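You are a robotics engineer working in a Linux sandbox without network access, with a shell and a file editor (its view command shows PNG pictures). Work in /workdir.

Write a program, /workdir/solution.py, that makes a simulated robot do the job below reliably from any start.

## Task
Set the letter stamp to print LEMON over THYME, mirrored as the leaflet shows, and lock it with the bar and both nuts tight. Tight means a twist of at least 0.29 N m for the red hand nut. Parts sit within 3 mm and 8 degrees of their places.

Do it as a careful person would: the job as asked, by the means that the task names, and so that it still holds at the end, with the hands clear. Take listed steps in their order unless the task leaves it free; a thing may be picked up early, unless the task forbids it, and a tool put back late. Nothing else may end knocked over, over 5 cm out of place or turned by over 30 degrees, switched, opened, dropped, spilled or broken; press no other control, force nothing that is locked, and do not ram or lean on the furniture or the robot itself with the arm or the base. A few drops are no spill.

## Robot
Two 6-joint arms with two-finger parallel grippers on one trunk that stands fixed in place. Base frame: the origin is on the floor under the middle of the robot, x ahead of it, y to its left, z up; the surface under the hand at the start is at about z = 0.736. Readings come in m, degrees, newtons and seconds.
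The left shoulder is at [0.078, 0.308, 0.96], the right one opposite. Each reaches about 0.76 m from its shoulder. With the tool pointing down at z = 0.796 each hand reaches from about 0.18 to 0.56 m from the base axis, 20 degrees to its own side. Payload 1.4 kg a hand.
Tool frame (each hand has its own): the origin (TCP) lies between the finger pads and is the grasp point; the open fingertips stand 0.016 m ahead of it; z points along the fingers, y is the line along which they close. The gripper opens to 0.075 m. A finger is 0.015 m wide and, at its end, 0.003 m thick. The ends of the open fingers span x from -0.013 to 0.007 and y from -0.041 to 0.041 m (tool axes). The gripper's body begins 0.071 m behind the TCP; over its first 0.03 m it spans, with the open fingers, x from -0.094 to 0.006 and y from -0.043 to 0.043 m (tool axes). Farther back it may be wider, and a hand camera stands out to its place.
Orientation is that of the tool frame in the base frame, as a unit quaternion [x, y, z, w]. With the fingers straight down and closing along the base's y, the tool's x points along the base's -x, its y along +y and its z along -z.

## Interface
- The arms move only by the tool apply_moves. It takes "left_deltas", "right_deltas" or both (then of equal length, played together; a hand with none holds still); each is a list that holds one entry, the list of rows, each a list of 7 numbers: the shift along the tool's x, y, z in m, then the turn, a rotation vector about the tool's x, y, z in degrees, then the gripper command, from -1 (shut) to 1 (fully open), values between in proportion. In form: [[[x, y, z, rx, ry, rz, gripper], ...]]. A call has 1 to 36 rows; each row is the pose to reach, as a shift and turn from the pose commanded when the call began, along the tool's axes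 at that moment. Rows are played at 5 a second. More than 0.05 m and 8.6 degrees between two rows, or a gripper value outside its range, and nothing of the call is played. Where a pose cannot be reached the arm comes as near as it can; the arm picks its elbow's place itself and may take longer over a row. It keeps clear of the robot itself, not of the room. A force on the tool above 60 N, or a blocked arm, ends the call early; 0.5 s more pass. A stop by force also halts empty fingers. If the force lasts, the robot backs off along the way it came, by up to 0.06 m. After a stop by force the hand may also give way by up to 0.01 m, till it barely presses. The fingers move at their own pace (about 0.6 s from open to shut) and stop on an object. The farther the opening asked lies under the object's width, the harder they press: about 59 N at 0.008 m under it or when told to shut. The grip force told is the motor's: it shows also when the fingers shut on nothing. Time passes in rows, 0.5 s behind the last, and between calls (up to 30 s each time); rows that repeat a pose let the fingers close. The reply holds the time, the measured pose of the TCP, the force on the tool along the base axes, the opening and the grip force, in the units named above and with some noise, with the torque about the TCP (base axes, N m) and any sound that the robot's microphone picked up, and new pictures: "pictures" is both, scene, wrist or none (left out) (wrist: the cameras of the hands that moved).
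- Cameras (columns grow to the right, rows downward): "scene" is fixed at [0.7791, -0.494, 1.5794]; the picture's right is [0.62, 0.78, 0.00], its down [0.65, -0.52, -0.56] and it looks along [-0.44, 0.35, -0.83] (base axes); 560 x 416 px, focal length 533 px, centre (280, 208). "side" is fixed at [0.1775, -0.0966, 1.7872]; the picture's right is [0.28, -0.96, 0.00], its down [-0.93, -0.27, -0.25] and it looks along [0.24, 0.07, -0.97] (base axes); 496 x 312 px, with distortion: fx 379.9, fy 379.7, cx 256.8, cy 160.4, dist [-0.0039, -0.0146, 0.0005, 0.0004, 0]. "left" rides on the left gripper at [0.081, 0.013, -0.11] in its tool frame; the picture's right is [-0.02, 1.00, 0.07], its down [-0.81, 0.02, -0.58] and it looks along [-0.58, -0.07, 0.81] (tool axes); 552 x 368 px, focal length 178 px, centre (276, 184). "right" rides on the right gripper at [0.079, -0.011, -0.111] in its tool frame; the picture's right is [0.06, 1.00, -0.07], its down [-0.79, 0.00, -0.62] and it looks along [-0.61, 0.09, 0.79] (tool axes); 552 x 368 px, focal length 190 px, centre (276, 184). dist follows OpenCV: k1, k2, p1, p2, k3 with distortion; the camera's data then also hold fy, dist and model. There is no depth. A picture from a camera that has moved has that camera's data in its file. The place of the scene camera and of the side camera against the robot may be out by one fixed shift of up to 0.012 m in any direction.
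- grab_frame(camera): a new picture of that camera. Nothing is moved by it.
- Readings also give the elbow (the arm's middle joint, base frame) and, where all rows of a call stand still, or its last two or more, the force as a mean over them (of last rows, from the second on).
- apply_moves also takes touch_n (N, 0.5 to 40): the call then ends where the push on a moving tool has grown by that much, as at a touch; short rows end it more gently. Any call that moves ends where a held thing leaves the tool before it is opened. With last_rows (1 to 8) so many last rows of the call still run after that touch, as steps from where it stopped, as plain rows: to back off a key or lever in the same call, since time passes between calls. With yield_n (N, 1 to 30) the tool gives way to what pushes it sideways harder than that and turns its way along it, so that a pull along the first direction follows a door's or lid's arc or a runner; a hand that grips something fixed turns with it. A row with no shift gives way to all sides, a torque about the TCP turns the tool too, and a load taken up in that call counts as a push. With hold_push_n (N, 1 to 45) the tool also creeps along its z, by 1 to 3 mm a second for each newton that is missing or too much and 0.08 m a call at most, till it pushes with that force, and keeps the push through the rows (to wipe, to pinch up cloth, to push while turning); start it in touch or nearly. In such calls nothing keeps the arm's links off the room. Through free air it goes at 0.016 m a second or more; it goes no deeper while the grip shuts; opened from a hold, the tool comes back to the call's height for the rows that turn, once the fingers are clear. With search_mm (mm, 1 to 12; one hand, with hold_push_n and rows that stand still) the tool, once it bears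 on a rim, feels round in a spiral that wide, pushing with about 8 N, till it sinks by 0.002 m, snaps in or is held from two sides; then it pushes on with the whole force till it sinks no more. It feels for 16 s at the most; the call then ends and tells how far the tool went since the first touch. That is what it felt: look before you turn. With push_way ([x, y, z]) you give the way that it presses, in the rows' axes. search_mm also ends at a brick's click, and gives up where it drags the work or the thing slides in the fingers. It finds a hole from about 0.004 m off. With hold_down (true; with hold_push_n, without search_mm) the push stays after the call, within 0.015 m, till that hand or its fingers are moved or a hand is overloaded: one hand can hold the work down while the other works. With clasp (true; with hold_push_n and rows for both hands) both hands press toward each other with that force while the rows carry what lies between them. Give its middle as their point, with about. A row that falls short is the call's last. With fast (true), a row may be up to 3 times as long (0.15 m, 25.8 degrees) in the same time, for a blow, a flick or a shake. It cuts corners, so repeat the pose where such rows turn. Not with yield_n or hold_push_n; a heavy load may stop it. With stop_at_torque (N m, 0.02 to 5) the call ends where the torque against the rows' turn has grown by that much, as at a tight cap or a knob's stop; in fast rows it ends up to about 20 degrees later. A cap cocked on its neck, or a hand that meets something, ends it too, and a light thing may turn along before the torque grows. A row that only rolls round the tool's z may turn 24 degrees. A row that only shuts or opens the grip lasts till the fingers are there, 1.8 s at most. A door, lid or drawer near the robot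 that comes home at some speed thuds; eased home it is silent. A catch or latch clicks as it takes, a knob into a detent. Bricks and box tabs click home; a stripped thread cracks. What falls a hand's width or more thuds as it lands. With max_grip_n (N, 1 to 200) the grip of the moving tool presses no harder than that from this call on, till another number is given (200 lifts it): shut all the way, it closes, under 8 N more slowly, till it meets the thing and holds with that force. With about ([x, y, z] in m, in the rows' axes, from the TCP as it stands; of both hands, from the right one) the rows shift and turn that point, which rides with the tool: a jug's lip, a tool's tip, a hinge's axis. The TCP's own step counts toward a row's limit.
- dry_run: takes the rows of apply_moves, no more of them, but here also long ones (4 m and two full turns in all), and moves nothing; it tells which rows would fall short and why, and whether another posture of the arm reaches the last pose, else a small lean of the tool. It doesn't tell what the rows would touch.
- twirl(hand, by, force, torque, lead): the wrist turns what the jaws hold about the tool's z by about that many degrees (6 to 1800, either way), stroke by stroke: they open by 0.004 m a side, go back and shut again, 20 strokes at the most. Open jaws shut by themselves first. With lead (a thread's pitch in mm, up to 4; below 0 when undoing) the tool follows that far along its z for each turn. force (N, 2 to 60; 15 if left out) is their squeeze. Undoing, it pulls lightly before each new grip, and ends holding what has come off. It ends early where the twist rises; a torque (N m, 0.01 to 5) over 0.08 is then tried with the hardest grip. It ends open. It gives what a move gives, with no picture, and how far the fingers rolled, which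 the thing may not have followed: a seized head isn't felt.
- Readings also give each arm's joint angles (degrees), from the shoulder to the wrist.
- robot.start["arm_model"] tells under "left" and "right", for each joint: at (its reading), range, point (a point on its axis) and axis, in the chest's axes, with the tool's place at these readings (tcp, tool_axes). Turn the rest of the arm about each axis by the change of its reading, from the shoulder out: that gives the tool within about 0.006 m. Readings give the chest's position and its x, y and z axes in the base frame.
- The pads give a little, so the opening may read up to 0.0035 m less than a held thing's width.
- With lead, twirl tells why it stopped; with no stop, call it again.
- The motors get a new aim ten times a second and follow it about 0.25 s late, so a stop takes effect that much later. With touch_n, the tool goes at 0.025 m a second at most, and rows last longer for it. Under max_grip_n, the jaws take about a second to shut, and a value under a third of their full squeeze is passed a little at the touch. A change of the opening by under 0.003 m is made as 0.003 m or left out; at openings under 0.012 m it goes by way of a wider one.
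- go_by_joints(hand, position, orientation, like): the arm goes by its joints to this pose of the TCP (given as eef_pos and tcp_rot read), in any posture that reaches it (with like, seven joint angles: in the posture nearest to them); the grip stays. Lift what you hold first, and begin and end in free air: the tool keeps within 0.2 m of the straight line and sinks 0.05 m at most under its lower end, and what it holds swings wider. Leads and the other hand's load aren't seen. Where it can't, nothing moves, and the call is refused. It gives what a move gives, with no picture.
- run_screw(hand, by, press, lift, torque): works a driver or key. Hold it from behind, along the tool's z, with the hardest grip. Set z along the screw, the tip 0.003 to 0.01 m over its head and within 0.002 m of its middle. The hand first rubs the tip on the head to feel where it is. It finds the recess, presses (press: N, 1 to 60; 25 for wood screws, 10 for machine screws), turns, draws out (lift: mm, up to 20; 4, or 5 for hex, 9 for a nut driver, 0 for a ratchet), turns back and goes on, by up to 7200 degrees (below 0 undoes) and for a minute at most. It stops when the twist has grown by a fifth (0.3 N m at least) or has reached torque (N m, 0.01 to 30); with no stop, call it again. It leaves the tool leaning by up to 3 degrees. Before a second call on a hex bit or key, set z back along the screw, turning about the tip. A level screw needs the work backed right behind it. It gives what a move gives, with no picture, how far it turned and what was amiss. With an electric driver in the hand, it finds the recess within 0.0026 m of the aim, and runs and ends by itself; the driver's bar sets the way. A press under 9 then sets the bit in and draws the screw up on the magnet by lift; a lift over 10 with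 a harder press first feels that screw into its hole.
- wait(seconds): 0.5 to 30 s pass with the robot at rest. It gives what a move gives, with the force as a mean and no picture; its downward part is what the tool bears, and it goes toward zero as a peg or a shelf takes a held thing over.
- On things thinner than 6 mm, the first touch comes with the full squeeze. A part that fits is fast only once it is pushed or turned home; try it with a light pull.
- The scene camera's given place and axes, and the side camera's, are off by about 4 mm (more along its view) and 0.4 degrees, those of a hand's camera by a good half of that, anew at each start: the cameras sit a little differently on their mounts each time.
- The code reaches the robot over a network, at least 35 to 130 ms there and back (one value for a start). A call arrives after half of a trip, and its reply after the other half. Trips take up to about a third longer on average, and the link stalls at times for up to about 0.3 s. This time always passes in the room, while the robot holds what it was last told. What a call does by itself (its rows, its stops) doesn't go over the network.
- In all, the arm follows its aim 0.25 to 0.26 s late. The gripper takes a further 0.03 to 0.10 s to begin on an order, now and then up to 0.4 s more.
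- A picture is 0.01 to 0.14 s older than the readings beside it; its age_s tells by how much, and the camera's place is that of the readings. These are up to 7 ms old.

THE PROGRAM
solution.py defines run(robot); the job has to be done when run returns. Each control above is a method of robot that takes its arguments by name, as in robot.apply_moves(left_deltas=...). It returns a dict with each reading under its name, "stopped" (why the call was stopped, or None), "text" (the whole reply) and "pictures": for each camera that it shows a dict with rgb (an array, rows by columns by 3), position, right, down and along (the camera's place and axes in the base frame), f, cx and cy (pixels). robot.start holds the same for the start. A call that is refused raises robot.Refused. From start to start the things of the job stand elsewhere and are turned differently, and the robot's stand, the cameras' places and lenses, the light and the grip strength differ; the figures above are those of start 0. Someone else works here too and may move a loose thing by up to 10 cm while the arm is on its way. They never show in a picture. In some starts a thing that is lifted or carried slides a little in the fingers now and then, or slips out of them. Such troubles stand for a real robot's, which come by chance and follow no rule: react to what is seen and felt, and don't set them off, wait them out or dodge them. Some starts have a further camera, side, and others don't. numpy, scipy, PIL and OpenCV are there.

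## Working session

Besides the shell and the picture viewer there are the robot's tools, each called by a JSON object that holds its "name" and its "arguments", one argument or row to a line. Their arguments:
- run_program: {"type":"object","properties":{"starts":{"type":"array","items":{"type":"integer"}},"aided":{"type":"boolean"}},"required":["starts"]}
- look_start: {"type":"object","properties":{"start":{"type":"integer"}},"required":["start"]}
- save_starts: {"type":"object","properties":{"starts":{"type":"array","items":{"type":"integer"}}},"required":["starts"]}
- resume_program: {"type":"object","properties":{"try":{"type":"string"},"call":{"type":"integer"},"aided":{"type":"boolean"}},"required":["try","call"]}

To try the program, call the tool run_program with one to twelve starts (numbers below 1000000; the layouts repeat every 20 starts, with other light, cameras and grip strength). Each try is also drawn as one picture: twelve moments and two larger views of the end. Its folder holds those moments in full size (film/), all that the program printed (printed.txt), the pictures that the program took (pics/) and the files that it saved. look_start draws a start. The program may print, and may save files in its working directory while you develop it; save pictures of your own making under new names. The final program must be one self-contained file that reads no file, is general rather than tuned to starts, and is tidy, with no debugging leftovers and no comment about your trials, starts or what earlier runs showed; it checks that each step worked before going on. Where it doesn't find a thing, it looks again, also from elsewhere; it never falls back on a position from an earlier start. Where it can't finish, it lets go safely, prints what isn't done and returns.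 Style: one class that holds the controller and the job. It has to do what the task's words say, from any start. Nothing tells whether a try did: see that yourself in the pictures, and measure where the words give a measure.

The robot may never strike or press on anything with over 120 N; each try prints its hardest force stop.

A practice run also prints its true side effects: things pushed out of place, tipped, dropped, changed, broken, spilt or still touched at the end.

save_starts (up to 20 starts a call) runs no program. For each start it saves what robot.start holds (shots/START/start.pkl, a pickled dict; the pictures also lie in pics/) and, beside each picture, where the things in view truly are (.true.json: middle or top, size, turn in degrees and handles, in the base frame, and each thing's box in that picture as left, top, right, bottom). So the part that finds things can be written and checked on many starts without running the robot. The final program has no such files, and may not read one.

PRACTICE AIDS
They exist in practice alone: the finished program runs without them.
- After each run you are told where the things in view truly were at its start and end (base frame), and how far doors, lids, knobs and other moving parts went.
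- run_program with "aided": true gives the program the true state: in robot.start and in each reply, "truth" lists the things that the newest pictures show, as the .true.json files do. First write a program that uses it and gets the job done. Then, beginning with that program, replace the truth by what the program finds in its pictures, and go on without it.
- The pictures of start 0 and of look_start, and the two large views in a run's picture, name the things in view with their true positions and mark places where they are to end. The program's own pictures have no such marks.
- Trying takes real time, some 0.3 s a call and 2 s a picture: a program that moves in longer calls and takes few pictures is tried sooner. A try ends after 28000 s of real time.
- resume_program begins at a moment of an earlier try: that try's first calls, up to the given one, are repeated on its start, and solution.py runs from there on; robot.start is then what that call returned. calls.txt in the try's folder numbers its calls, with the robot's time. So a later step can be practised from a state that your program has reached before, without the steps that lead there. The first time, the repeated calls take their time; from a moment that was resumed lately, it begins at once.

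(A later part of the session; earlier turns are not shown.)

View /workdir/dev/a.png

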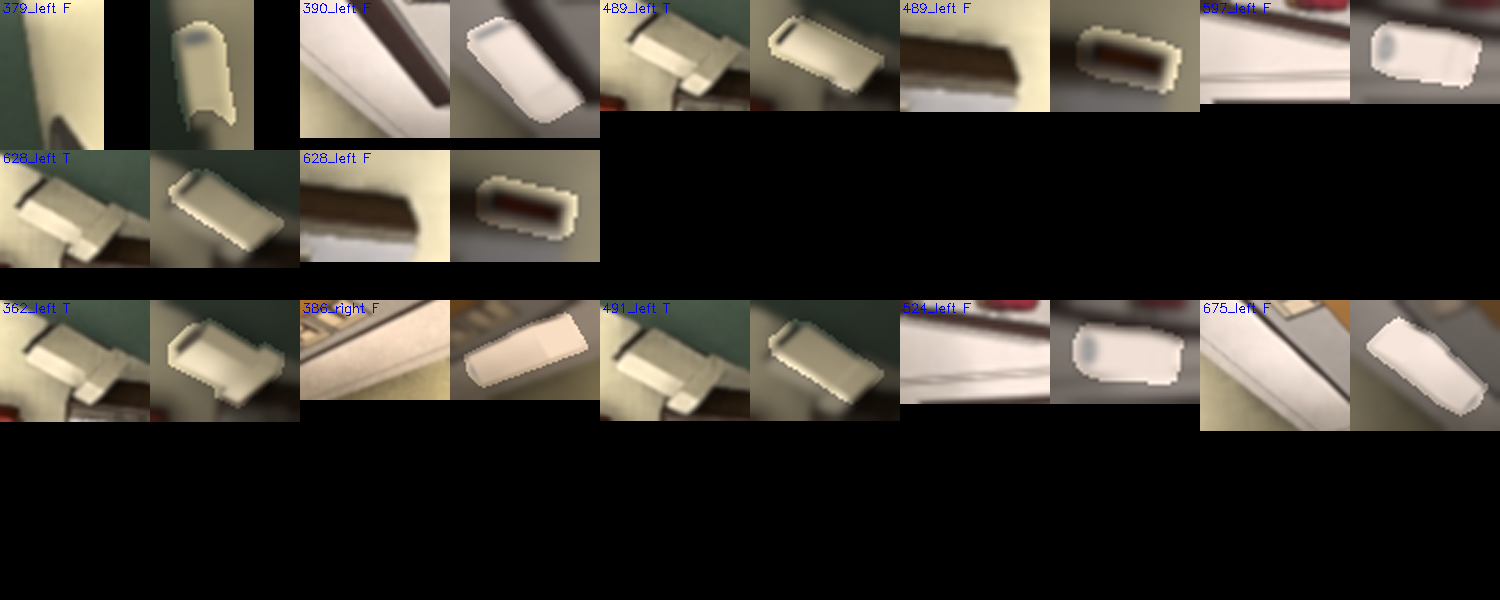

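```bash
cd /workdir; ls; ls src dev; wc -l src/* solution.py; diff -r /tmp/src_057 src
```

```text
__pycache__
dev
pics
runs
shots
solution.py
src
start0
dev:
a.png
a0.png
a1.png
a510.png
b.png
base.py
bench.pkl
bench.py
c.png
cal
crop.py
drift.py
e1.py
e2.py
e3.py
e4.py
e5.py
e6.py
e7.py
e8.py
ed.py
final.py
fr.py
g1.py
ins.py
k1.py
k_1.pkl
k_13.pkl
k_14.pkl
k_17.pkl
k_3.pkl
k_6.pkl
lay.py
lg.py
lib0.py
map.py
mk.sh
mkbench.py
mock.py
mont.py
nr.sh
nt.sh
o1.txt
o2.txt
obs.pkl
off.py
par.sh
pv.py
rec.py
rel.py
rs.py
same.py
sb.sh
sl.py
slips.py
sn.py
su.sh
t1.py
t10.py
t11.py
t12.py
t13.py
t14.py
t15.py
t16.py
t17.py
t18.py
t19.py
t2.py
t20.py
t21.py
t22.py
t23.py
t24.py
t25.py
t26.py
t27.py
t28.py
t29.py
t3.py
t30.py
t31.py
t32.py
t33.py
t34.py
t35.py
t36.py
t37.py
t38.py
t39.py
t4.py
t40.py
t41.py
t42.py
t43.py
t44.py
t45.py
t46.py
t47.py
t48.py
t49.py
t5.py
t50.py
t51.py
t52.py
t53.py
t54.py
t55.py
t56.py
t57.py
t58.py
t59.py
t6.py
t60.py
t61.py
t62.py
t63.py
t64.py
t65.out
t65.py
t66.py
t67.py
t68.py
t69.py
t7.py
t70.py
t71.py
t72.py
t73.py
t74.py
t75.py
t76.py
t77.py
t78.py
t79.py
t8.py
t80.py
t81.py
t82.py
t9.py
tilts.py
tr.py
truefit.pk
truth.py
u1.py
u2.py
u3.py
u4.py
u5.py
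u6.py
u7.py
u8.py
u9.py
v0.py
v1.py
v2.py
v3.py
x_ins.py
x_nut.py
x_press.py
x_survey.py

src:
p1_geom.py
p2_shapes.py
p3_vision.py
p4_plan.py
p5_job.py
p6_look.py
p7_plan.py
p8_do.py
   108 src/p1_geom.py
   127 src/p2_shapes.py
   411 src/p3_vision.py
   228 src/p4_plan.py
   242 src/p5_job.py
   350 src/p6_look.py
   246 src/p7_plan.py
   571 src/p8_do.py
  2228 solution.py
  4511 total
diff -r /tmp/src_057/p3_vision.py src/p3_vision.py
295,296c295,296
< def lying_poses(centre, scale):
<     """A block that has fallen on either of its sides at `centre`, at every turn."""
---
> def lying(spot, scale, yaw, roll):
>     """Pose of a block that has fallen on a spot: at no roll on its broad side, at 90 degrees on its foot's end."""
298,299c298,300
<     sides = [shift(-height / 2, 0, length / 2) @ turn(1, 90), shift(0, height / 2, 0.55 * width) @ turn(0, 100)]
<     return [shift(*centre) @ turn(2, np.arange(0, 360, 15)) @ side for side in sides]
---
>     flat, edgewise = abs(turn(2, roll)[0, :2])
>     middle = shift(*spot[:2], spot[2] + 0.5 * length * flat + 0.43 * width * edgewise)
>     return middle @ turn(2, yaw) @ turn(1, 90 + 10 * edgewise) @ turn(2, roll) @ shift(z=-height / 2)
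320a322,325
>     def ways_to_lie(pose):
>         spot, yaw = [*apply(pose, [0, 0, SIZE["block"][2] / 2 * scale * MM])[:2], centre[2]], heading(pose[:, 2])
>         return [("?", lying(spot, scale, yaw + flip, roll)) for flip, roll in product((0, 180), (0, 55, 90, 125))]
> 
324c329,331
<         spots = [spot for poses in lying_poses(centre, scale) for spot in guesses(poses, SIZE["block"][0], 0.0012, 8)]
---
>         sides = [lying(centre, scale, np.arange(0, 360, 15), roll) for roll in (0, 90)]
>         spots = [spot + (ways_to_lie(spot[0][1]) if doubt < 1 else [])
>                  for poses in sides for spot in guesses(poses, SIZE["block"][0], 0.0012, 8)]
331c338
<         matches += [judged(*other) for other in others if matches[0].score > 0.3]
---
>         matches += [judged(*other) for other in others if matches[0].score > (0.15 if kind == "?" else 0.3)]
```

```bash
cd /workdir; cat src/p3_vision.py
```

```text
# ---------------------------------------------------------------- pictures

LINEAR_LIGHT = ((np.arange(256) / 255) ** 2.2).astype(np.float32)
FAINT_EDGE = 0.02


def blur(image, sigma):
    return cv2.GaussianBlur(image, (0, 0), sigma).reshape(image.shape)


def disc(radius):
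    return cv2.getStructuringElement(cv2.MORPH_ELLIPSE, (2 * radius + 1,) * 2)


def masked_blur(image, mask, sigma, elsewhere=None):
    """Local mean of a colour image over the pixels of the mask alone."""
    weight = mask.astype(np.float32)[..., None]
    elsewhere = image if elsewhere is None else elsewhere
    return (blur(image * weight, sigma) + 0.01 * elsewhere) / (blur(weight, sigma) + 0.01)


def fill_in(image, mask, sigma):
    """The colours under the mask, carried out over the whole image."""
    overall = image[mask].mean(0) if mask.any() else image.mean((0, 1))
    return masked_blur(image, mask, sigma, masked_blur(image, mask, 3 * sigma, overall))


def correlation(a, b):
    if len(a) < 8:
        return 0.0
    a, b = a - a.mean(), b - b.mean()
    return float(a @ b / (norm(a) * norm(b) + 1e-9))


def edge_field(image, faint=0.0):
    """The edges' directions as vectors of the doubled angle; edges stronger than `faint` all count alike."""
    across, down = (cv2.Scharr(image, -1, *way, scale=1 / 32).reshape(*image.shape[:2], -1) for way in ((1, 0), (0, 1)))
    field = np.dstack([(across**2 - down**2).mean(2), (2 * across * down).mean(2)])
    return field / ((across**2 + down**2).mean(2, keepdims=True) + faint**2) if faint else field


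def edge_support(light, cover, mask):
    """Share of the edges of a drawn region along which the picture has edges too."""
    drawn, seen = edge_field(cover)[mask], edge_field(np.log(light + 0.004), FAINT_EDGE)[mask]
    return float((drawn * seen).sum() / (norm(drawn, axis=1).sum() + 1e-6))


def camera_pose(picture):
    u, _, v = np.linalg.svd(np.array([picture["right"], picture["down"], picture["along"]]).T)
    pose = shift(*picture["position"])
    pose[:3, :3] = u @ v
    return pose


def make_view(picture, pose):
    """A picture in linear light, with its lens, its pose and the mask of what is not hidden."""
    lens = np.array([[picture["f"], 0, picture["cx"] - 0.5], [0, picture["f"], picture["cy"] - 0.5], [0, 0, 1]])
    light = blur(LINEAR_LIGHT[np.asarray(picture["rgb"])], 0.7)
    return SimpleNamespace(light=light, lens=lens, pose=pose, clear=np.ones(light.shape[:2], np.uint8))


def altered(record, **changes):
    return SimpleNamespace(**{**vars(record), **changes})


def shrink(view, factor):
    if factor == 1:
        return view
    light = blur(view.light, 0.75 * factor)[::factor, ::factor]
    clear = cv2.erode(view.clear, disc(factor))[::factor, ::factor]
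    return SimpleNamespace(light=light, clear=clear, pose=view.pose, lens=view.lens / [[factor], [factor], [1]])


def project(lens, points):
    """Pixels of points that are given in the camera's frame."""
    return (points / np.maximum(points[..., 2:], 0.005))[..., :2] * lens[0, 0] + lens[:2, 2]


def hide(view, corners):
    """Takes a convex body out of a view's mask."""
    hull = cv2.convexHull(np.round(project(view.lens, apply(inv(view.pose), corners))).astype(np.int32))
    cv2.fillConvexPoly(view.clear, hull, 0)
    cv2.polylines(view.clear, [hull], True, 0, 3)


def render(shape, pose, lens, size, fine):
    """Number of the face (from 1) at each pixel, on a grid `fine` times finer; pose is in the camera's frame."""
    eye = inv(pose)[:3, 3]
    corners = np.round(((project(lens, apply(pose, shape.points)) + 0.5) * fine - 0.5) * 16).astype(np.int32)
    image = np.zeros((size[1] * fine, size[0] * fine), np.uint16)
    order = np.argsort(-abs(shape.levels - eye[2]), kind="stable")
    for k in order[(shape.normals @ eye > shape.offsets)[order]]:
        cv2.fillPoly(image, [corners[shape.first[k]:shape.first[k + 1]]], int(k) + 1, shift=4)
    return image


def compare(view, shape, pose, softness):
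    """Renders a shape at a pose and compares it with the picture; None where too little of it is in view.

    The background is carried in from around the shape, and each shade gets the colour that suits the picture
    best. `slopes` tells how the rendering changes as the shape moves, bright areas bleed and edges soften.
    """
    pose = inv(view.pose) @ pose
    points = apply(pose, shape.points)
    corners = project(view.lens, points)
    low = np.maximum(corners.min(0).astype(int) - 8, 0)
    high = np.minimum(corners.max(0).astype(int) + 9, view.clear.shape[::-1])
    if (high - low).min() < 14 or points[:, 2].min() < 0.006:
        return None
    size, window = tuple((high - low).tolist()), np.s_[low[1]:high[1], low[0]:high[0]]
    light, clear, lens = view.light[window], view.clear[window] > 0, view.lens.copy()
    lens[:2, 2] -= low
    fine = 7 if size[0] * size[1] < 10000 else 5
    faces = render(shape, pose, lens, size, fine)
    shades = np.append(0, shape.shade + 1).astype(np.uint8).take(faces)
    cover = np.dstack([cv2.resize(cv2.inRange(shades, k, k), size, interpolation=cv2.INTER_AREA)
                       for k in range(len(shape.colours) + 1)])
    near = cv2.dilate((cover[..., 0] < 200).astype(np.uint8), disc(2)) > 0
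    used = near & clear
    if used.sum() < 40:
        return None

    cover = blur(cover.astype(np.float32) / 255, softness**0.5)
    behind = fill_in(light, clear & ~near, 1.5)
    gain = 1 / (np.maximum(masked_blur(light, clear, 3.0).mean(2, keepdims=True), 0.3 * light[used].mean()) + 0.003)
    known, largest = cover[..., :1] * behind, 1 + cover[..., 1:].sum((0, 1)).argmax()
    pure = cv2.erode(((cover[..., largest] > 0.9) & clear).astype(np.uint8), disc(1)) > 0
    if pure.sum() > 150:
        known = known + cover[..., [largest]] * (fill_in(light, pure, 3.0) - light[pure].mean(0))
    share, rest = (cover[..., 1:] * gain)[used], ((light - known) * gain)[used]
    ridge = 0.01 * gain.mean()**2
    colours = np.linalg.solve(share.T @ share + ridge * np.eye(share.shape[1]),
                              share.T @ rest + ridge * light[used].mean(0))
    dark = shape.colours.max(1) < 0.3
    body = np.average(colours[~dark], 0, share.sum(0)[~dark] + 1e-6).clip(0.001)
    colours[dark] = np.minimum(colours[dark], 0.35 * body.max())
    model = known + cover[..., 1:] @ np.maximum(colours, 0).astype(np.float32)
    error, contrast = (((image - masked_blur(image, used, 2.0)) * gain)[used]
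                       for image in (light - model, light - behind))

    face = faces[fine // 2::fine, fine // 2::fine].astype(int) - 1
    rays = np.dstack([*np.meshgrid(*map(np.arange, size)), np.ones(face.shape)]) @ inv(lens).T
    facing = np.minimum((rays * (shape.normals @ pose[:3, :3].T)[face]).sum(2), -1e-6)
    depth = np.where(face >= 0, (shape.offsets - shape.normals @ inv(pose)[:3, 3])[face] / facing, np.inf)
    depth = cv2.erode(depth.clip(points[:, 2].min(), points[:, 2].max()), disc(2))[used][:, None, None]
    rays = rays[used][:, None]
    across, down = ((cv2.Scharr(model, -1, *way, scale=1 / 32) * gain)[used] for way in ((1, 0), (0, 1)))
    push = np.dstack([-across, -down, across * rays[..., 0] + down * rays[..., 1]]) * lens[0, 0] / depth
    twist = np.cross(rays * depth - pose[:3, 3], push)
    slopes = np.dstack([push @ view.pose[:3, :3].T * MM, np.radians(twist @ view.pose[:3, :3].T),
                        np.hypot(across, down), (cv2.Laplacian(model, -1) * gain)[used]])
    marks = used & (cover[..., 1:][..., dark].sum(2) > 0.05) & (cover[..., 0] < 0.15)
    detail = correlation(light[marks].sum(1), model[marks].sum(1))
    compare.debug = (light, model, used)  #dev
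    return SimpleNamespace(error=error, contrast=contrast, slopes=slopes.reshape(-1, 8), seen=used.sum() / near.sum(),
                           detail=detail, tint=np.log(body[::2] / body[1]),
                           outline=edge_support(light, cover[..., 0], clear),
                           strokes=edge_support(light, cover[..., 1:][..., dark].sum(2), clear))


def fit(view, shape, guess, spread, stages=(1,), steps=7):
    """Moves a shape until its rendering matches the picture, which is first shrunk by each factor of `stages`.

    `spread` is how far the guess may be off, in mm and degrees along the axes of the view's frame. The result
    holds the pose, the share of the local contrast that it explains, and how firmly the picture fixes the pose.
    """
    result = SimpleNamespace(pose=guess, score=0.0, firmness=np.zeros((6, 6)), seen=0.0, detail=0.0, outline=0.0,
                             strokes=0.0, tint=np.zeros(2))
    prior, moved = np.diag(np.append(1 / np.square(spread), [0, 0])), np.zeros(8)
    for factor in stages:
        small, softness = shrink(view, factor), 0.9
        for _ in range(steps * factor):
            match = compare(small, shape, result.pose, softness)
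            if match is None:
                result.score = 0.0
                break
            misfit = (match.error**2).mean(1)
            weight = np.repeat(1 / (1 + misfit / (8 * misfit.mean() + 1e-9)), 3) / (30 * misfit.mean() + 1e-4)
            normal = match.slopes.T @ (match.slopes * weight[:, None]) + np.diag([0] * 6 + [10, 10])
            step = np.linalg.solve(normal + prior, match.slopes.T @ (match.error.ravel() * weight) - prior @ moved)
            moved += step
            softness = np.clip(softness + 2 * step[7], 0.45, 1.6)
            result.pose = (shift(*guess[:3, 3]) @ from_vector(moved[:6] * [MM, MM, MM, 1, 1, 1])
                           @ shift(*-guess[:3, 3]) @ guess)
            unexplained = match.error.ravel() - match.slopes[:, 6:] @ step[6:].clip(-0.25, 0.25)
            result.score = max(0.0, 1 - (unexplained**2).sum() / ((match.contrast**2).sum() + 1e-9))
            result.firmness = normal[:6, :6] - normal[:6, 6:] @ inv(normal[6:, 6:]) @ normal[6:, :6]
            result.seen, result.detail, result.tint = match.seen, match.detail, match.tint
            result.outline, result.strokes = match.outline, match.strokes
            result.debug = compare.debug  #dev
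            if step[:6] @ result.firmness @ step[:6] < 0.1 / factor:
                break
    return result


def sample(view, places):
    """A picture's colours and mask at a table of points."""
    pixels = project(view.lens, apply(inv(view.pose), places)).astype(np.float32)
    light = cv2.remap(view.light, pixels, None, cv2.INTER_LINEAR, borderMode=cv2.BORDER_REPLICATE)
    return light + 0.002, cv2.remap(view.clear, pixels, None, cv2.INTER_NEAREST) > 0


def plan_view(view, centre, reach, cell):
    """The picture laid on the level plane through `centre`: colours, mask and the place of each cell."""
    steps = np.arange(-round(reach / cell), round(reach / cell) + 1) * cell
    places = np.dstack(np.meshgrid(steps, -steps) + (np.zeros((len(steps),) * 2),)) + centre
    return *sample(view, places), places


def plan_sketch(shape, pose, centre, eye, count, cell, ground=0.9):
    """What plan_view would show of a shape on a plain ground, seen from `eye`."""
    offset = (eye - centre) / cell
    lens = np.array([[offset[2], 0, count + offset[0]], [0, offset[2], count - offset[1]], [0, 0, 1]])
    size = (2 * count + 1,) * 2
    faces = render(shape, inv(shift(*eye) @ turn(0, 180)) @ pose, lens, size, 4)
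    colours = np.vstack([(ground,) * 3, shape.colours[shape.shade]]).astype(np.float32)
    return blur(cv2.resize(colours.take(faces, 0), size, interpolation=cv2.INTER_AREA), 0.9)


def peaks(scores, least, radius, count):
    rows, columns = np.nonzero((scores > least) & (scores == cv2.dilate(scores, disc(radius))))
    return sorted(zip(rows, columns), key=lambda at: -scores[at])[:count]


def seek(view, shape, poses, height, reach, cell, count=1, by_edges=False, least=0.25):
    """Rough poses: each of `poses` is slid over the level plane at `height`, by up to `reach`."""
    def tones(light, clear):
        tone = np.log(light) @ np.float32([[0, 1, 0], [0.6, -1, -1], [0, 0, 1]])
        return (tone - masked_blur(tone, clear, 4.0)) * clear[..., None]

    centre = np.array([*poses[:, :2, 3].mean(0), height])
    half = int(norm(carry_points(poses, shape.points)[..., :2] - centre[:2], axis=2).max() / cell) + 7
    light, clear, places = plan_view(view, centre, reach + half * cell, cell)
    image, scores = edge_field(np.log(light), FAINT_EDGE) * clear[..., None] if by_edges else tones(light, clear), []
    for pose in poses:
        sketch = plan_sketch(shape, pose, centre, view.pose[:3, 3], half, cell, 4.0 if by_edges else 0.9)
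        if by_edges:
            pattern = edge_field(np.log(sketch))
            scores.append(cv2.matchTemplate(image, pattern, cv2.TM_CCORR) / (norm(pattern, axis=2).sum() + 1e-6))
        else:
            pattern = tones(sketch, np.ones(sketch.shape[:2], bool))
            covered = cv2.dilate((abs(sketch - 0.9).max(2) > 0.05).astype(np.float32), disc(4))
            energy = cv2.matchTemplate((image**2).sum(2) + 0.02, covered, cv2.TM_CCORR)
            scores.append(cv2.matchTemplate(image, pattern, cv2.TM_CCORR) / np.sqrt(energy) / (norm(pattern) + 1e-6))
    best, scores = np.argmax(scores, 0), np.max(scores, 0)
    return [(scores[at], shift(*places[half:, half:][at] - centre) @ poses[best[at]])
            for at in peaks(scores, least, 5, count)]


def inking(light):
    """How much darker each cell of a plan view is than its surroundings; wide dark areas don't count."""
    grey = np.sqrt(light.mean(2))
    return 1 - grey / cv2.morphologyEx(grey, cv2.MORPH_CLOSE, disc(3))


@lru_cache(maxsize=None)
def letter_patterns():
    """Every letter at every turn, as seen from straight above."""
    keys = list(product(STROKES, range(0, 360, 12)))
    top = np.array([0, 0, SIZE["block"][2] * MM])
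    patterns = -np.sqrt([plan_sketch(shape_of(letter, 1.0), turn(2, yaw), top, top * 100, 8, MM).mean(2)[disc(8) > 0]
                         for letter, yaw in keys])
    patterns -= patterns.mean(1, keepdims=True)
    return keys, patterns / norm(patterns, axis=1, keepdims=True)


def seek_letters(view, centre, reach, scale):
    """For each spot round `centre` (on the table) that looks like an upright block, its likeliest letters and poses."""
    rise = np.array([0, 0, (STEM + 1) * scale * MM])
    light, clear, places = plan_view(view, centre + rise, reach + 0.01, scale * MM)
    grey = inking(light)
    rays = places - view.pose[:3, 3]
    steep = norm(rays[..., :2], axis=2) < -1.6 * rays[..., 2]
    inside = cv2.erode(clear.astype(np.uint8), disc(8), borderValue=0) > 0
    rows, columns = np.nonzero((blur(grey, 3.0) > 0.035) & steep & inside)
    windows = np.lib.stride_tricks.sliding_window_view(grey, (17, 17))[rows - 8, columns - 8][:, disc(8) > 0]
    windows = windows - windows.mean(1, keepdims=True)
    keys, patterns = letter_patterns()
    match = (windows / (norm(windows, axis=1, keepdims=True) + 1e-6)) @ patterns.T
    scores, index = np.zeros(grey.shape, np.float32), np.zeros(grey.shape, int)
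    scores[rows, columns], index[rows, columns] = match.max(1), np.arange(len(rows))
    spots = []
    for row, column in peaks(scores, 0.6, 6, 25):
        around = np.s_[row - 3:row + 4, column - 3:column + 4]
        local = match[index[around].ravel()] * (scores[around].reshape(-1, 1) > 0)
        by_turn = local.max(0).reshape(len(STROKES), -1)
        by_turn = (by_turn * (by_turn >= ndimage.maximum_filter1d(by_turn, 5, mode="wrap"))).ravel()
        feet = places[around].reshape(-1, 3) - rise
        spots.append([(keys[k][0], shift(*feet[local[:, k].argmax()]) @ turn(2, keys[k][1]))
                      for k in np.argsort(-by_turn)[:4] if by_turn[k] > by_turn.max() - 0.15])
    return spots


def lying(spot, scale, yaw, roll):
    """Pose of a block that has fallen on a spot: at no roll on its broad side, at 90 degrees on its foot's end."""
    length, width, height = np.multiply(SIZE["block"], scale * MM)
    flat, edgewise = abs(turn(2, roll)[0, :2])
    middle = shift(*spot[:2], spot[2] + 0.5 * length * flat + 0.43 * width * edgewise)
    return middle @ turn(2, yaw) @ turn(1, 90 + 10 * edgewise) @ turn(2, roll) @ shift(z=-height / 2)


def guises_of(kind):
    return (kind, "?") if kind == "block" else (kind,)


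def sight(view, kind, centre, reach, scale, doubt=0.1):
    """All upright blocks, lying blocks ("?"), nuts or bars that a picture shows within `reach` of a point under them.

    `doubt` is how many degrees the camera's tilt may be off.
    """
    def guesses(poses, height, cell, count):
        top = centre[2] + height * scale * MM
        found = seek(view, shape_of(kind, scale), poses, top, reach, cell, count, by_edges=kind == "?")
        return [[(kind, pose)] for likeness, pose in found if likeness > 0.45]

    def judged(name, pose):
        match = match_part(view, name, scale, pose, (6, 6, 2 * doubt, doubt, doubt, 10))
        edges = match.strokes * max(match.outline, 0)**0.5 / 0.45 if name in STROKES else match.outline / 0.6
        return altered(match, quality=match.quality * np.clip(edges, 0, 1)**2)

    def ways_to_lie(pose):
        spot, yaw = [*apply(pose, [0, 0, SIZE["block"][2] / 2 * scale * MM])[:2], centre[2]], heading(pose[:, 2])
        return [("?", lying(spot, scale, yaw + flip, roll)) for flip, roll in product((0, 180), (0, 55, 90, 125))]

    if kind == "block":
        spots = seek_letters(view, centre, reach, scale)
    elif kind == "?":
        sides = [lying(centre, scale, np.arange(0, 360, 15), roll) for roll in (0, 90)]
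        spots = [spot + (ways_to_lie(spot[0][1]) if doubt < 1 else [])
                 for poses in sides for spot in guesses(poses, SIZE["block"][0], 0.0012, 8)]
    else:
        step, cell = (15, 0.0015) if kind == "nut" else (5, 0.003)
        spots = guesses(shift(*centre) @ turn(2, np.arange(0, SYMMETRY[kind], step)), SIZE[kind][2], cell, 4)
    sightings = []
    for likeliest, *others in spots:
        matches = [judged(*likeliest)]
        matches += [judged(*other) for other in others if matches[0].score > (0.15 if kind == "?" else 0.3)]
        sightings.append(max(matches, key=lambda match: match.quality))
    return [sighting for sighting in sightings if sighting.quality > (0.35 if kind == "block" else 0.5)]


def align_ends(view, pose, scale):
    """Slides the pose of the bar along its length until the ends that are in view lie where its colour ends."""
    length, _, height = np.multiply(SIZE["bar"], scale * MM)
    steps, eye, slides = np.arange(-40, 41) * 0.5 * MM, (inv(pose) @ view.pose)[0, 3], []
    for end in (-1, 1):
        points = np.stack(grid(end * (length / 2 + steps), [-4 * MM, 4 * MM], [height * (end * eye < length / 2)]), 1)
        light, clear = sample(view, apply(pose, points).reshape(-1, 2, 3))
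        profile = light.mean(1)
        yellow = np.log(profile[:, 0] / profile[:, 2])
        level = max(np.median(yellow[-20:]) + 0.35, 0.6 * min(np.median(yellow[10:35]), 2))
        rough = np.cumsum((yellow - level).clip(-0.35, 0.35)).argmax()
        near = abs(steps - steps[rough]) < 4 * MM
        if clear.any(1)[near].all() and 4 < rough < len(steps) - 5:
            slides.append(end * np.average(steps, weights=near * norm(np.gradient(profile, axis=0), axis=1)**2 + 1e-15))
    return pose @ shift(np.mean(slides or 0))


def match_part(view, name, scale, guess, spread, stages=(1,), fitted=()):
    """A sighting: the fit of a named part, with its pose in the camera's frame and its quality from 0 to 1.

    The bar gleams unevenly, so it is fitted by its hue alone; in the hand's shadow, the stamp is judged by its edges.
    """
    shape = shape_of(name, scale, fitted)
    if name == "bar":
        hues = altered(view, light=0.5 * (view.light + 1e-4) / (view.light.max(2, keepdims=True) + 1e-4))
        pose = align_ends(view, fit(hues, shape, guess, spread, (4, 2, 1), 3).pose, scale)
        match = fit(hues, shape, pose, [0.01] * 6, (2,))
    else:
        match = fit(view, shape, guess, spread, stages)
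    least, most = TINT[kind_of(name)]
    tinted = ((match.tint > least) & (match.tint < most)).all() or name == "bar" and match.score * match.outline > 0.6
    quality = match.score * (match.detail if name in STROKES else 0.9) * tinted
    if name == "stamp":
        quality = max(quality * min(2 * match.strokes, 1), 0.7 * min(match.outline, match.strokes) * (match.seen > 0.4))
    return altered(match, name=name, view=view, scale=scale, local=inv(view.pose) @ match.pose, quality=quality)


def mosaic(views, centre, cell, measure):
    """Median over the views of a measure that is taken on the logarithm of their plan views, and the cells' places."""
    plans = []
    for view in views:
        light, clear, places = plan_view(view, centre, 0.6, cell)
        ahead, values = apply(inv(view.pose), places), np.atleast_3d(measure(np.log(light)))
        clear = (cv2.erode(clear.astype(np.uint8), disc(2)) > 0) & (norm(ahead, axis=2) < 0.48) & (ahead[..., 2] > 0.05)
        plans.append(np.ma.masked_array(values, np.broadcast_to(~clear[..., None], values.shape)))
    return np.ma.median(np.ma.stack(plans), 0).filled(0).squeeze(), places


def standing_out(tone):
    """How much each cell differs from its surroundings; straight edges don't count."""
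    levels = (255 + 40 * tone).clip(0, 255).astype(np.uint8)
    return blur(cv2.absdiff(levels, cv2.medianBlur(levels, 15)).max(2) / 40, 1.0).clip(0, 1)


def shows_part(view, name, pose, scale):
    """Whether a nut lies a little above that pose, or a block there reads as this letter, the right way up."""
    def likeness(letter, yaw):
        sketch = plan_sketch(shape_of(letter, 1.0), turn(2, yaw), top, (inv(pose) @ view.pose)[:3, 3] / scale, 7, MM)
        return cv2.matchTemplate(np.sqrt(light.mean(2)), np.sqrt(sketch[:, 1:-1].mean(2)), cv2.TM_CCOEFF_NORMED).max()

    if name == "nut":
        ring = np.insert(circle(7.5, count=24), 2, SIZE["nut"][2] + 4, axis=1)
        light, clear = sample(view, apply(pose, ring[None] * scale * MM))
        note("  red", np.sort(np.log(light[..., 0] / light[..., 1]).ravel())[::4], clear.mean())
        return np.mean(clear & (light[..., 0] > 2.5 * light[..., 1])) > 0.7
    top = np.array([0, 0, (STEM + 1) * MM])
    light, clear, _ = plan_view(altered(view, pose=inv(pose) @ view.pose), top * scale, 0.009 * scale, scale * MM)
    best = max(likeness(letter, yaw) for letter, yaw in product(STROKES, (0, 180)))
    return clear[3:-3, 3:-3].all() and likeness(name, 0) > max(0.6, best) - 0.08
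```

```bash
cd /workdir; cat src/p6_look.py
```

```text
    # ------------------------------------------------------------ the look round

    def spot_stamp(self):
        """Rough pose of the stamp: the one on which the cameras agree best."""
        shape, found = shape_of("stamp", self.scale, self.fitted), []
        for camera in self.robot.start["pictures"]:
            if camera in HANDS:
                view = self.look(camera)
            else:
                picture = self.robot.grab_frame(camera=camera)["pictures"][camera]
                view = make_view(picture, camera_pose(picture))
            poses = shift(0.5, 0, self.table) @ turn(2, np.arange(-180, 0, 10))
            for likeness, guess in seek(view, shape, poses, self.table + PLATE * MM, 0.36, 0.003, 3):
                match = fit(view, shape, guess, [15, 15, 15, 3, 3, 10])
                found.append((likeness * (0.3 + match.score) * match.seen, guess))
        support = [sum(score for score, other in found if norm(other[:3, 3] - pose[:3, 3]) < 0.04) + own
                   for own, pose in found]
        note("spot", max(support, default=0))
        return found[np.argmax(support)][1] if max(support, default=0) > 0.7 else None

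    def survey(self, x, y, span=0.4):
        """Pictures of the table round a point, from many postures of both arms."""
        views = []
        for hand in HANDS:
            side = np.sign(ARM_BASE[hand][1])
            across = np.linspace(np.clip(y + side * span, -span - 0.08, span + 0.08), y / 2 + side * 0.04, 4)
            spots = ([(x - 0.14, y, 0) for y in across] + [(x, y, side * roll) for roll in (-80, 0, 80)]
                     + [(x + 0.1, y, side * 70) for y in across[::-1]]
                     + [(x - 0.02, y, side * -60) for y in across[:3]])
            views += [self.view_from_above([hand], np.array([*spot, self.table + PLATE * MM]), 0.19, 0.11, roll)
                      for *spot, roll in spots]
        return [view for view in views if view]

    def place_of(self, sighting):
        """Pose of what a picture showed, by the present knowledge of the arm's errors and the parts' scale."""
        local = sighting.local.copy()
        local[:3, 3] *= self.scale / sighting.scale
        return sighting.view.pose @ local

    def calibrate(self, views, groups):
        """Finds the arms' errors, table height and parts' scale with which the sightings of each thing agree."""
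        sightings = [sighting for group in groups for sighting in group]
        owner = np.repeat(np.arange(len(groups)), [len(group) for group in groups])
        local = np.array([sighting.local for sighting in sightings])
        joints = np.array([sighting.view.joints for sighting in sightings])
        hands = np.array([sighting.view.hand for sighting in sightings])
        scales = np.array([sighting.scale for sighting in sightings])
        noise = np.diag(np.square([0.8, 0.8, 0.8, 0.25, 0.25, 0.25]))
        doubts = inv([sighting.firmness + 1e-4 * np.eye(6) for sighting in sightings])
        weights = inv(np.linalg.cholesky(doubts + noise))
        yaws = np.array([heading(self.place_of(sighting)[:, 0]) for sighting in sightings])
        periods = np.array([SYMMETRY.get(sighting.name, 180) for sighting in sightings])
        clearest = [self.place_of(group[0]) for group in groups]
        places = np.array([[*pose[:2, 3] / MM, 0, heading(pose[:, 0])] for pose in clearest])
        flips = np.round((yaws - places[owner, 3]) / periods) * periods
        lifts = np.array([0.3 if group[0].name == "stamp" else 2.0 for group in groups])
        postures = inverse("left", shift(*grid((0.3, 0.35, 0.4, 0.45), (0.1, 0.3)), 0.8) @ DOWN)

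        def adopt(values):
            for hand, errors in zip(HANDS, values[2:34].reshape(2, -1)):
                self.arms[hand].errors = USUAL_ERRORS + errors * ERROR_SPREAD
            self.table, self.scale = ROUGH_TABLE_HEIGHT + 0.007 * values[0], 1 + 0.05 * values[1]
            return values[34:].reshape(-1, 4)

        def residuals(values, tolerance):
            x, y, lift, yaw = adopt(values)[owner].T
            seen = local.copy()
            seen[:, :3, 3] *= (self.scale / scales)[:, None]
            for hand in HANDS:
                own = hands == hand
                seen[own] = self.true_pose(hand, joints[own]) @ self.mount(hand) @ seen[own]
            error = to_vector(shift(-x * MM, -y * MM, -self.table - lift * MM) @ seen @ turn(2, -yaw - flips))
            error = np.einsum("nij,nj->ni", weights, error / VECTOR_UNIT)
            error /= (1 + (error**2).sum(1, keepdims=True) / tolerance**2)**0.42
            shifts = [(self.true_pose(hand, postures) - forward(hand, postures))[:, :3, 3] for hand in HANDS]
            return np.concatenate([error.ravel(), (shifts / TOOL_SHIFT).ravel(), values[:34], values[36::4] / lifts])

        values = np.concatenate([[(self.table - ROUGH_TABLE_HEIGHT) / 0.007, (self.scale - 1) / 0.05],
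                                 *((self.arms[hand].errors - USUAL_ERRORS) / ERROR_SPREAD for hand in HANDS),
                                 places.ravel()])
        for tolerance in (10, 3):
            values = least_squares(residuals, values, args=(tolerance,), max_nfev=20, ftol=1e-4).x
        adopt(values)
        note("calib", len(sightings), self.table * 1000, self.scale * 100)
        for view in views:
            view.pose = self.true_pose(view.hand, view.joints) @ self.mount(view.hand)

    def sight_stamp(self, view, fitted, poses, reach, rises=(0,)):
        """The stamp in a picture, sought round the poses; at several heights while the arm's errors are unknown."""
        shape, top = shape_of("stamp", self.scale, fitted), poses[0, 2, 3] + (PLATE + len(fitted)) * MM
        cell, least = (0.002, 0.15) if reach < 0.05 else (0.003, 0.3)
        found = [item for rise in rises
                 for item in seek(view, shape, shift(z=rise) @ poses, top + rise, reach, cell, least=least)]
        spread = [15, 15, 15, 4, 4, 10] if len(rises) > 1 else [8, 8, 2, 0.4, 0.4, 6]
        return [match_part(view, "stamp", self.scale, guess, spread, (2, 1), fitted)
                for _, guess in sorted(found, key=lambda item: item[0])[-1:]]

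    def group(self, sightings, tolerance, label=str):
        """Sightings that show one and the same thing, the clearest first."""
        groups = []
        for sighting in sorted(sightings, key=lambda sighting: -sighting.quality):
            gaps = [norm((self.place_of(sighting) - self.place_of(group[0]))[:2, 3])
                    if label(group[0].name) == label(sighting.name) else np.inf for group in groups]
            if min(gaps, default=np.inf) < tolerance:
                groups[np.argmin(gaps)].append(sighting)
            else:
                groups.append([sighting])
        return groups

    def sight_all(self, views, kinds):
        return [sighting for view, kind in product(views, kinds)
                for sighting in sight(view, kind, np.array([*view.pose[:2, 3], self.table]), 0.24, self.scale, 2.0)]

    def middle_of(self, thing):
        return apply(thing.pose, [0, 0, self.size_of(thing.name)[2] / 2])

    def enlist(self, views, sightings):
        """Adds the things that the sightings show, and as unread blocks of no trust whatever else stands out."""
        clutter, places = mosaic(views, np.array([*self.middle, self.table + 0.008]), GROUND_CELL, standing_out)
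        clutter, found = blur(clutter, 1.5), []
        for group in self.group(sightings, 0.008, kind_of):
            weights = np.array([0.55 * item.quality**3 * (0.25 / norm(item.local[:3, 3]))**4 for item in group])
            votes = [weights[[other.name == item.name for other in group]].sum() for item in group]
            best = group[np.argmax(votes + 0.01 * weights)]
            trust = min(max(votes), 0.3) if best.name == "?" else max(votes)
            if trust > (0.2 if best.name == "?" else 0.6) or self.ground_at(clutter, self.place_of(best)[:3, 3]) > 0.2:
                found.append(SimpleNamespace(name=best.name, pose=self.place_of(best), trust=trust, checked=False))
        found.sort(key=lambda thing: (thing.name != "stamp", -thing.trust))
        found += [SimpleNamespace(name="?", pose=shift(*places[at][:2], self.table), trust=0.0, checked=False)
                  for at in peaks(clutter, 0.25, 3, 80)]
        for thing in found:
            x, y = thing.pose[:2, 3] - self.middle
            room = self.room_at(thing.pose[:3, 3], trust=-1)
            if room > 0.004 if thing.trust > 0.3 else room > 0.011 and -0.28 < x < 0.26 and abs(y) < 0.58:
                self.things.append(thing)

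    def map_ground(self, views):
        """Maps the mats and how far each point of the table lies from an edge of a mat or of the known table."""
        plan, places = mosaic(views, np.array([*self.middle, self.table]), GROUND_CELL,
                              lambda tone: np.dstack([tone[..., 1] - tone[..., 0], np.gradient(tone, axis=1)]))
        x, y = places[..., 0], places[..., 1]
        sure = np.array([self.middle_of(thing) for thing in self.things if thing.trust > 0.3])
        low, high = sure.min(0), np.maximum(sure.max(0), self.middle_of(self.stamp) + 0.09)
        self.limits[0] = high[0]
        self.widen_limits(low, high)
        mats = np.zeros(x.shape, np.uint8)
        band = (x > low[0]) & (x < self.limits[0])
        green = band & (plan[..., 0] > np.percentile(plan[band & (y > low[1]) & (y < high[1]), 0], 30) + 0.33)
        for outline in cv2.findContours(green.astype(np.uint8), cv2.RETR_EXTERNAL, cv2.CHAIN_APPROX_SIMPLE)[0]:
            if cv2.contourArea(outline) * GROUND_CELL**2 > 0.003:
                cv2.fillConvexPoly(mats, np.round(cv2.boxPoints(cv2.minAreaRect(outline))).astype(np.int32), 1)
        edges = []
        for slope in np.arange(-0.2, 0.2, 0.01):
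            nearest = (sure[:, 0] - slope * sure[:, 1]).min()
            line = np.round((nearest - x + slope * y) / GROUND_CELL)
            edges += [(norm(plan[line == k, 1:].clip(-0.1, 0.1).sum(0)), slope, nearest - k * GROUND_CELL)
                      for k in range(4, 36)]
        _, slope, front = max(edges)
        note("front edge", slope, front, max(edges)[0], np.median([e[0] for e in edges]))
        inside = x - slope * y - front
        known = (inside > 0.008) & (x < high[0]) & (y > low[1] - 0.1) & (y < high[1] + 0.1)
        footing = sum(ndimage.distance_transform_edt(known & (mats == on), GROUND_CELL) for on in (0, 1))
        self.ground = SimpleNamespace(places=places, mats=mats, footing=footing, inside=inside)

    def ground_at(self, layer, points):
        """Values of a map of the table at the given points."""
        cells = np.round((points[..., :2] - self.middle) / GROUND_CELL * [1, -1]).astype(int) + len(layer) // 2
        return layer[cells[..., 1].clip(0, len(layer) - 1), cells[..., 0].clip(0, len(layer) - 1)]

    def look_round(self):
        """Finds the stamp, then the arms' errors, the loose parts and the free table."""
        for hand in HANDS:
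            self.park(hand)
        rough = self.spot_stamp()
        if rough is None:
            for hand in HANDS:
                self.view_from_above([hand], np.array([0.48, ARM_BASE[hand][1] / 3, self.table]), 0.3, 0.15)
                rough = self.spot_stamp() if rough is None else rough
        if rough is None:
            raise RuntimeError("the stamp is not in view")
        self.middle = rough[:2, 3]
        self.limits = rough[[0, 1, 1], 3] + [0.11, -0.48, 0.48]
        views = self.survey(*self.middle)
        self.views = views  #dev
        guesses, rises = rough @ turn(2, [-7, 0, 7]), np.arange(-0.03, 0.04, 0.012)
        stamps = [sighting for view in views for sighting in self.sight_stamp(view, (), guesses, 0.09, rises)
                  if sighting.quality > 0.6]
        if len(stamps) < 3:
            raise InterruptedError("the stamp was not seen clearly")
        self.calibrate(views, [max(self.group(stamps, 0.06), key=len)])
        parts = self.sight_all(views, ("block", "nut", "bar"))
        for tolerance in (0.02, 0.01):
            self.calibrate(views, [group for group in self.group(stamps + parts, tolerance) if len(group) > 2])
        self.enlist(views, max(self.group(stamps, 0.008), key=len) + parts + self.sight_all(views, ["?"]))
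        self.stamp = self.things[0]
        self.stamp.checked = True
        self.map_ground(views)
        note("things", *[f"{t.name}:{t.trust:.2f}{versus(self, t)}" for t in self.things if t.trust or "FALSE" not in versus(self, t)], len(self.things))
        note("errors", *[self.arms[h].errors for h in HANDS])

    # ------------------------------------------------------------ keeping track of things

    def hide_load(self, view):
        load = self.arms[view.hand].load
        if load:
            fingers = np.concatenate([finger_corners(side, load.width) for side in (-1, 1)])
            for corners in (apply(load.held, self.corners_of(load.name, 0.003)), fingers):
                hide(view, apply(self.tool(view.hand), corners))

    def locate_stamp(self, view, loose=()):
        """Renews the stamp's pose from a picture, with `loose` parts lying on it; False if it isn't seen."""
        self.hide_load(view)
        fitted = self.fitted + loose
        guess = shift(*self.stamp.pose[:2, 3], self.table) @ turn(2, heading(self.stamp.pose[:, 0]))
        found = [match_part(view, "stamp", self.scale, guess, [8, 8, 2, 0.4, 0.4, 4], (2, 1), fitted)]
        found += self.sight_stamp(view, fitted, guess @ turn(2, [-5, 0, 5]), 0.03)
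        if max(sighting.quality for sighting in found) < 0.55:
            found += self.sight_stamp(view, fitted, guess @ turn(2, np.arange(0, 360, 6)), 0.25)
        best = max(found, key=lambda sighting: sighting.quality)
        note("  stamp", [f.quality for f in found], best.seen, to_vector(inv(guess) @ best.pose) / VECTOR_UNIT)
        if best.quality > 0.42:
            self.stamp.pose = nearest_turn("stamp", best.pose, guess)
        return best.quality > 0.42

    def search_stamp(self, hands):
        """Looks for the stamp from higher up and from several sides, also where the fixed cameras see it."""
        self.stamp.checked = True
        for arm in self.arms.values():
            arm.parked = False
        for roll, distance in product((0, 70, -70), (0.28, 0.2)):
            rough = self.spot_stamp() if roll and distance < 0.25 else None
            if rough is not None:
                self.stamp.pose = nearest_turn("stamp", rough, self.stamp.pose)
            view = self.view_from_above(hands, self.stamp.pose[:3, 3], distance, TRAVEL_HEIGHT, roll)
            if view and self.locate_stamp(view):
                return True
        return False

    def confirm(self, view, thing):
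        """Refines a loose thing's place from a close picture; gives how clearly it is seen there, turned that way.

        The thing is sought on the level, or, if it is seen from low down, on a slope that faces the camera.
        """
        ray = (thing.pose - view.pose)[:3, 3]
        line = view.pose[:3, 3] + np.outer(np.linspace(0, 0.93, 30), ray)
        for other in self.things:
            in_line = gap(line, other.pose, self.size_of(other.name)).min() < 0.003
            if in_line and other is not thing and other.trust > 0.3:
                hide(view, apply(other.pose, self.corners_of(other.name, 0.001)))
        slope = max(0.0, 45 - np.degrees(np.arcsin(-ray[2] / norm(ray))))
        frame = turn(1, slope) @ turn(2, -heading(ray))
        view, pose = altered(view, pose=frame @ view.pose), frame @ thing.pose
        top = apply(pose, [0, 0, self.size_of(thing.name)[2]])[2]
        cell, unread = 0.002 if thing.name == "bar" else 0.001, thing.name == "?"
        found = seek(view, shape_of(thing.name, self.scale), pose[None], top, 0.016, cell, by_edges=unread)
        matches = [match_part(view, thing.name, self.scale, guess, (4, 4, 0.1, 0.05, 0.05, 0.3 if slope else 1.5))
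                   for guess in [pose] + [guess for _, guess in found]]
        best = max(matches, key=lambda match: match.quality + unread * match.outline)
        note("  confirm", thing.name, [m.quality for m in matches], best.score, best.detail, best.seen, to_vector(inv(pose) @ best.pose) / VECTOR_UNIT)
        snap(best, "confirm")  #dev
        if best.quality > 0.3:
            thing.pose = inv(frame) @ best.pose
        return max(best.quality, 0.25 * (1 - matches[0].seen))

    def check_spot(self, view, thing, spot):
        """Makes sure that the table is bare where a thing is to be put; any edge there is marked on the map."""
        self.hide_load(view)
        for other in self.things:
            if other.trust > 0.3 and other is not self.arms[view.hand].load:
                hide(view, apply(other.pose, self.corners_of(other.name, 0.006) * [1, 1, 1 + (other is self.stamp)]))
        light, clear, places = plan_view(view, spot[:3, 3], 0.11, 0.002)
        sharp = norm(edge_field(np.log(light + 0.004)), axis=2) > 0.17**2
        edges = places[sharp & (cv2.erode(clear.astype(np.uint8), disc(2)) > 0)]
        edges = edges[gap(edges, spot, self.size_of(thing.name)) < 0.005]
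        if len(edges) > 8:
            for edge in edges:
                room = norm(self.ground.places - edge, axis=2) - 0.006
                self.ground.footing = np.minimum(self.ground.footing, room).clip(0)
            raise InterruptedError("the place was not free")

    def sight_near(self, view, thing):
        """The best sighting at a thing's place, or else one nearby that may be it and is not known as another."""
        def plausible(sighting):
            middle = self.middle_of(sighting)
            margin = 0.02 if sighting.name == "?" else -0.01
            return (self.room_at(middle, thing, 0.3) > 0.004 and self.ground_at(self.ground.inside, middle) > margin
                    and (norm((middle - centre)[:2]) < 0.03 or len({thing.name, sighting.name} - {"?"}) < 2))

        centre = self.middle_of(thing)
        centre[2] = self.table + self.ground_at(self.ground.mats, centre) * MAT * MM
        for reach in (0.02, 0.14)[:1 + (thing.trust > 0.3)]:
            found = [sighting for guise in guises_of(kind_of(thing.name))
                     for sighting in sight(view, guise, centre, reach, self.scale) if plausible(sighting)]
            note("  near", thing.name, reach, [(f.name, f.quality) for f in found])
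            if found:
                return max(found, key=lambda sighting: sighting.quality - 0.3 * (sighting.name == "?"))
        return None

    def examine(self, thing):
        """Looks at a thing from several sides until two readings agree; strikes it off the list if it isn't there."""
        readings, seen = [altered(thing)], False
        for roll in (None, -60, 60, 0):
            view = self.view_from_above(HANDS, self.middle_of(thing), 0.15, TRAVEL_HEIGHT, roll)
            best = view and self.sight_near(view, thing)
            if best:
                thing.name, thing.pose, thing.checked, seen = best.name, best.pose, True, True
                note("  at", versus(self, thing))
                if any(alike(best, reading, 0.008) for reading in readings):
                    thing.trust = 1.0
                    self.widen_limits(self.middle_of(thing))
                    return
                readings.append(best)
            elif not seen and (roll is not None or thing.trust <= 0.3 and self.footing_at(thing) < 0.016):
                break
        thing.trust = 0.1
        if not seen:
            self.forget(thing)

    def footing_at(self, thing):
        return self.ground_at(self.ground.footing, self.middle_of(thing))

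    def forget(self, thing):
        self.things = [other for other in self.things if other is not thing]

    def find(self, name):
        """The loose part of that name, or else a block that has yet to be stood up and read."""
        wanted, kind = [seat.name for seat in self.pending()], kind_of(name)
        for searches in range(3):
            if searches:
                views = self.survey(*self.middle + [0.06 * (3 - 2 * searches), 0], 0.5)
                self.things = [thing for thing in self.things if thing.trust > 0.3 and kind_of(thing.name) != kind]
                self.enlist(views, self.sight_all(views, guises_of(kind)))
            while True:
                known = [thing for thing in self.things if thing.trust > 0.3 and kind_of(thing.name) == kind]
                names = [thing.name for thing in known]
                for thing in known:
                    if thing.name == name and thing.checked:
                        return thing
                surplus = Counter(names) - Counter(wanted)
                doubtful = [thing for thing in self.things if kind_of(thing.name) == kind and not thing.checked
                            and (thing.trust or "?" not in names)
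                            and (thing.name == name or thing.trust < 0.6 or thing.name in surplus)]
                if not doubtful:
                    break
                self.examine(max(doubtful, key=lambda thing: (thing.name == name, thing.name in wanted,
                                                              thing.trust + self.footing_at(thing))))
            if "?" in names:
                return known[names.index("?")]
        raise RuntimeError(f"no {name} was found")
```

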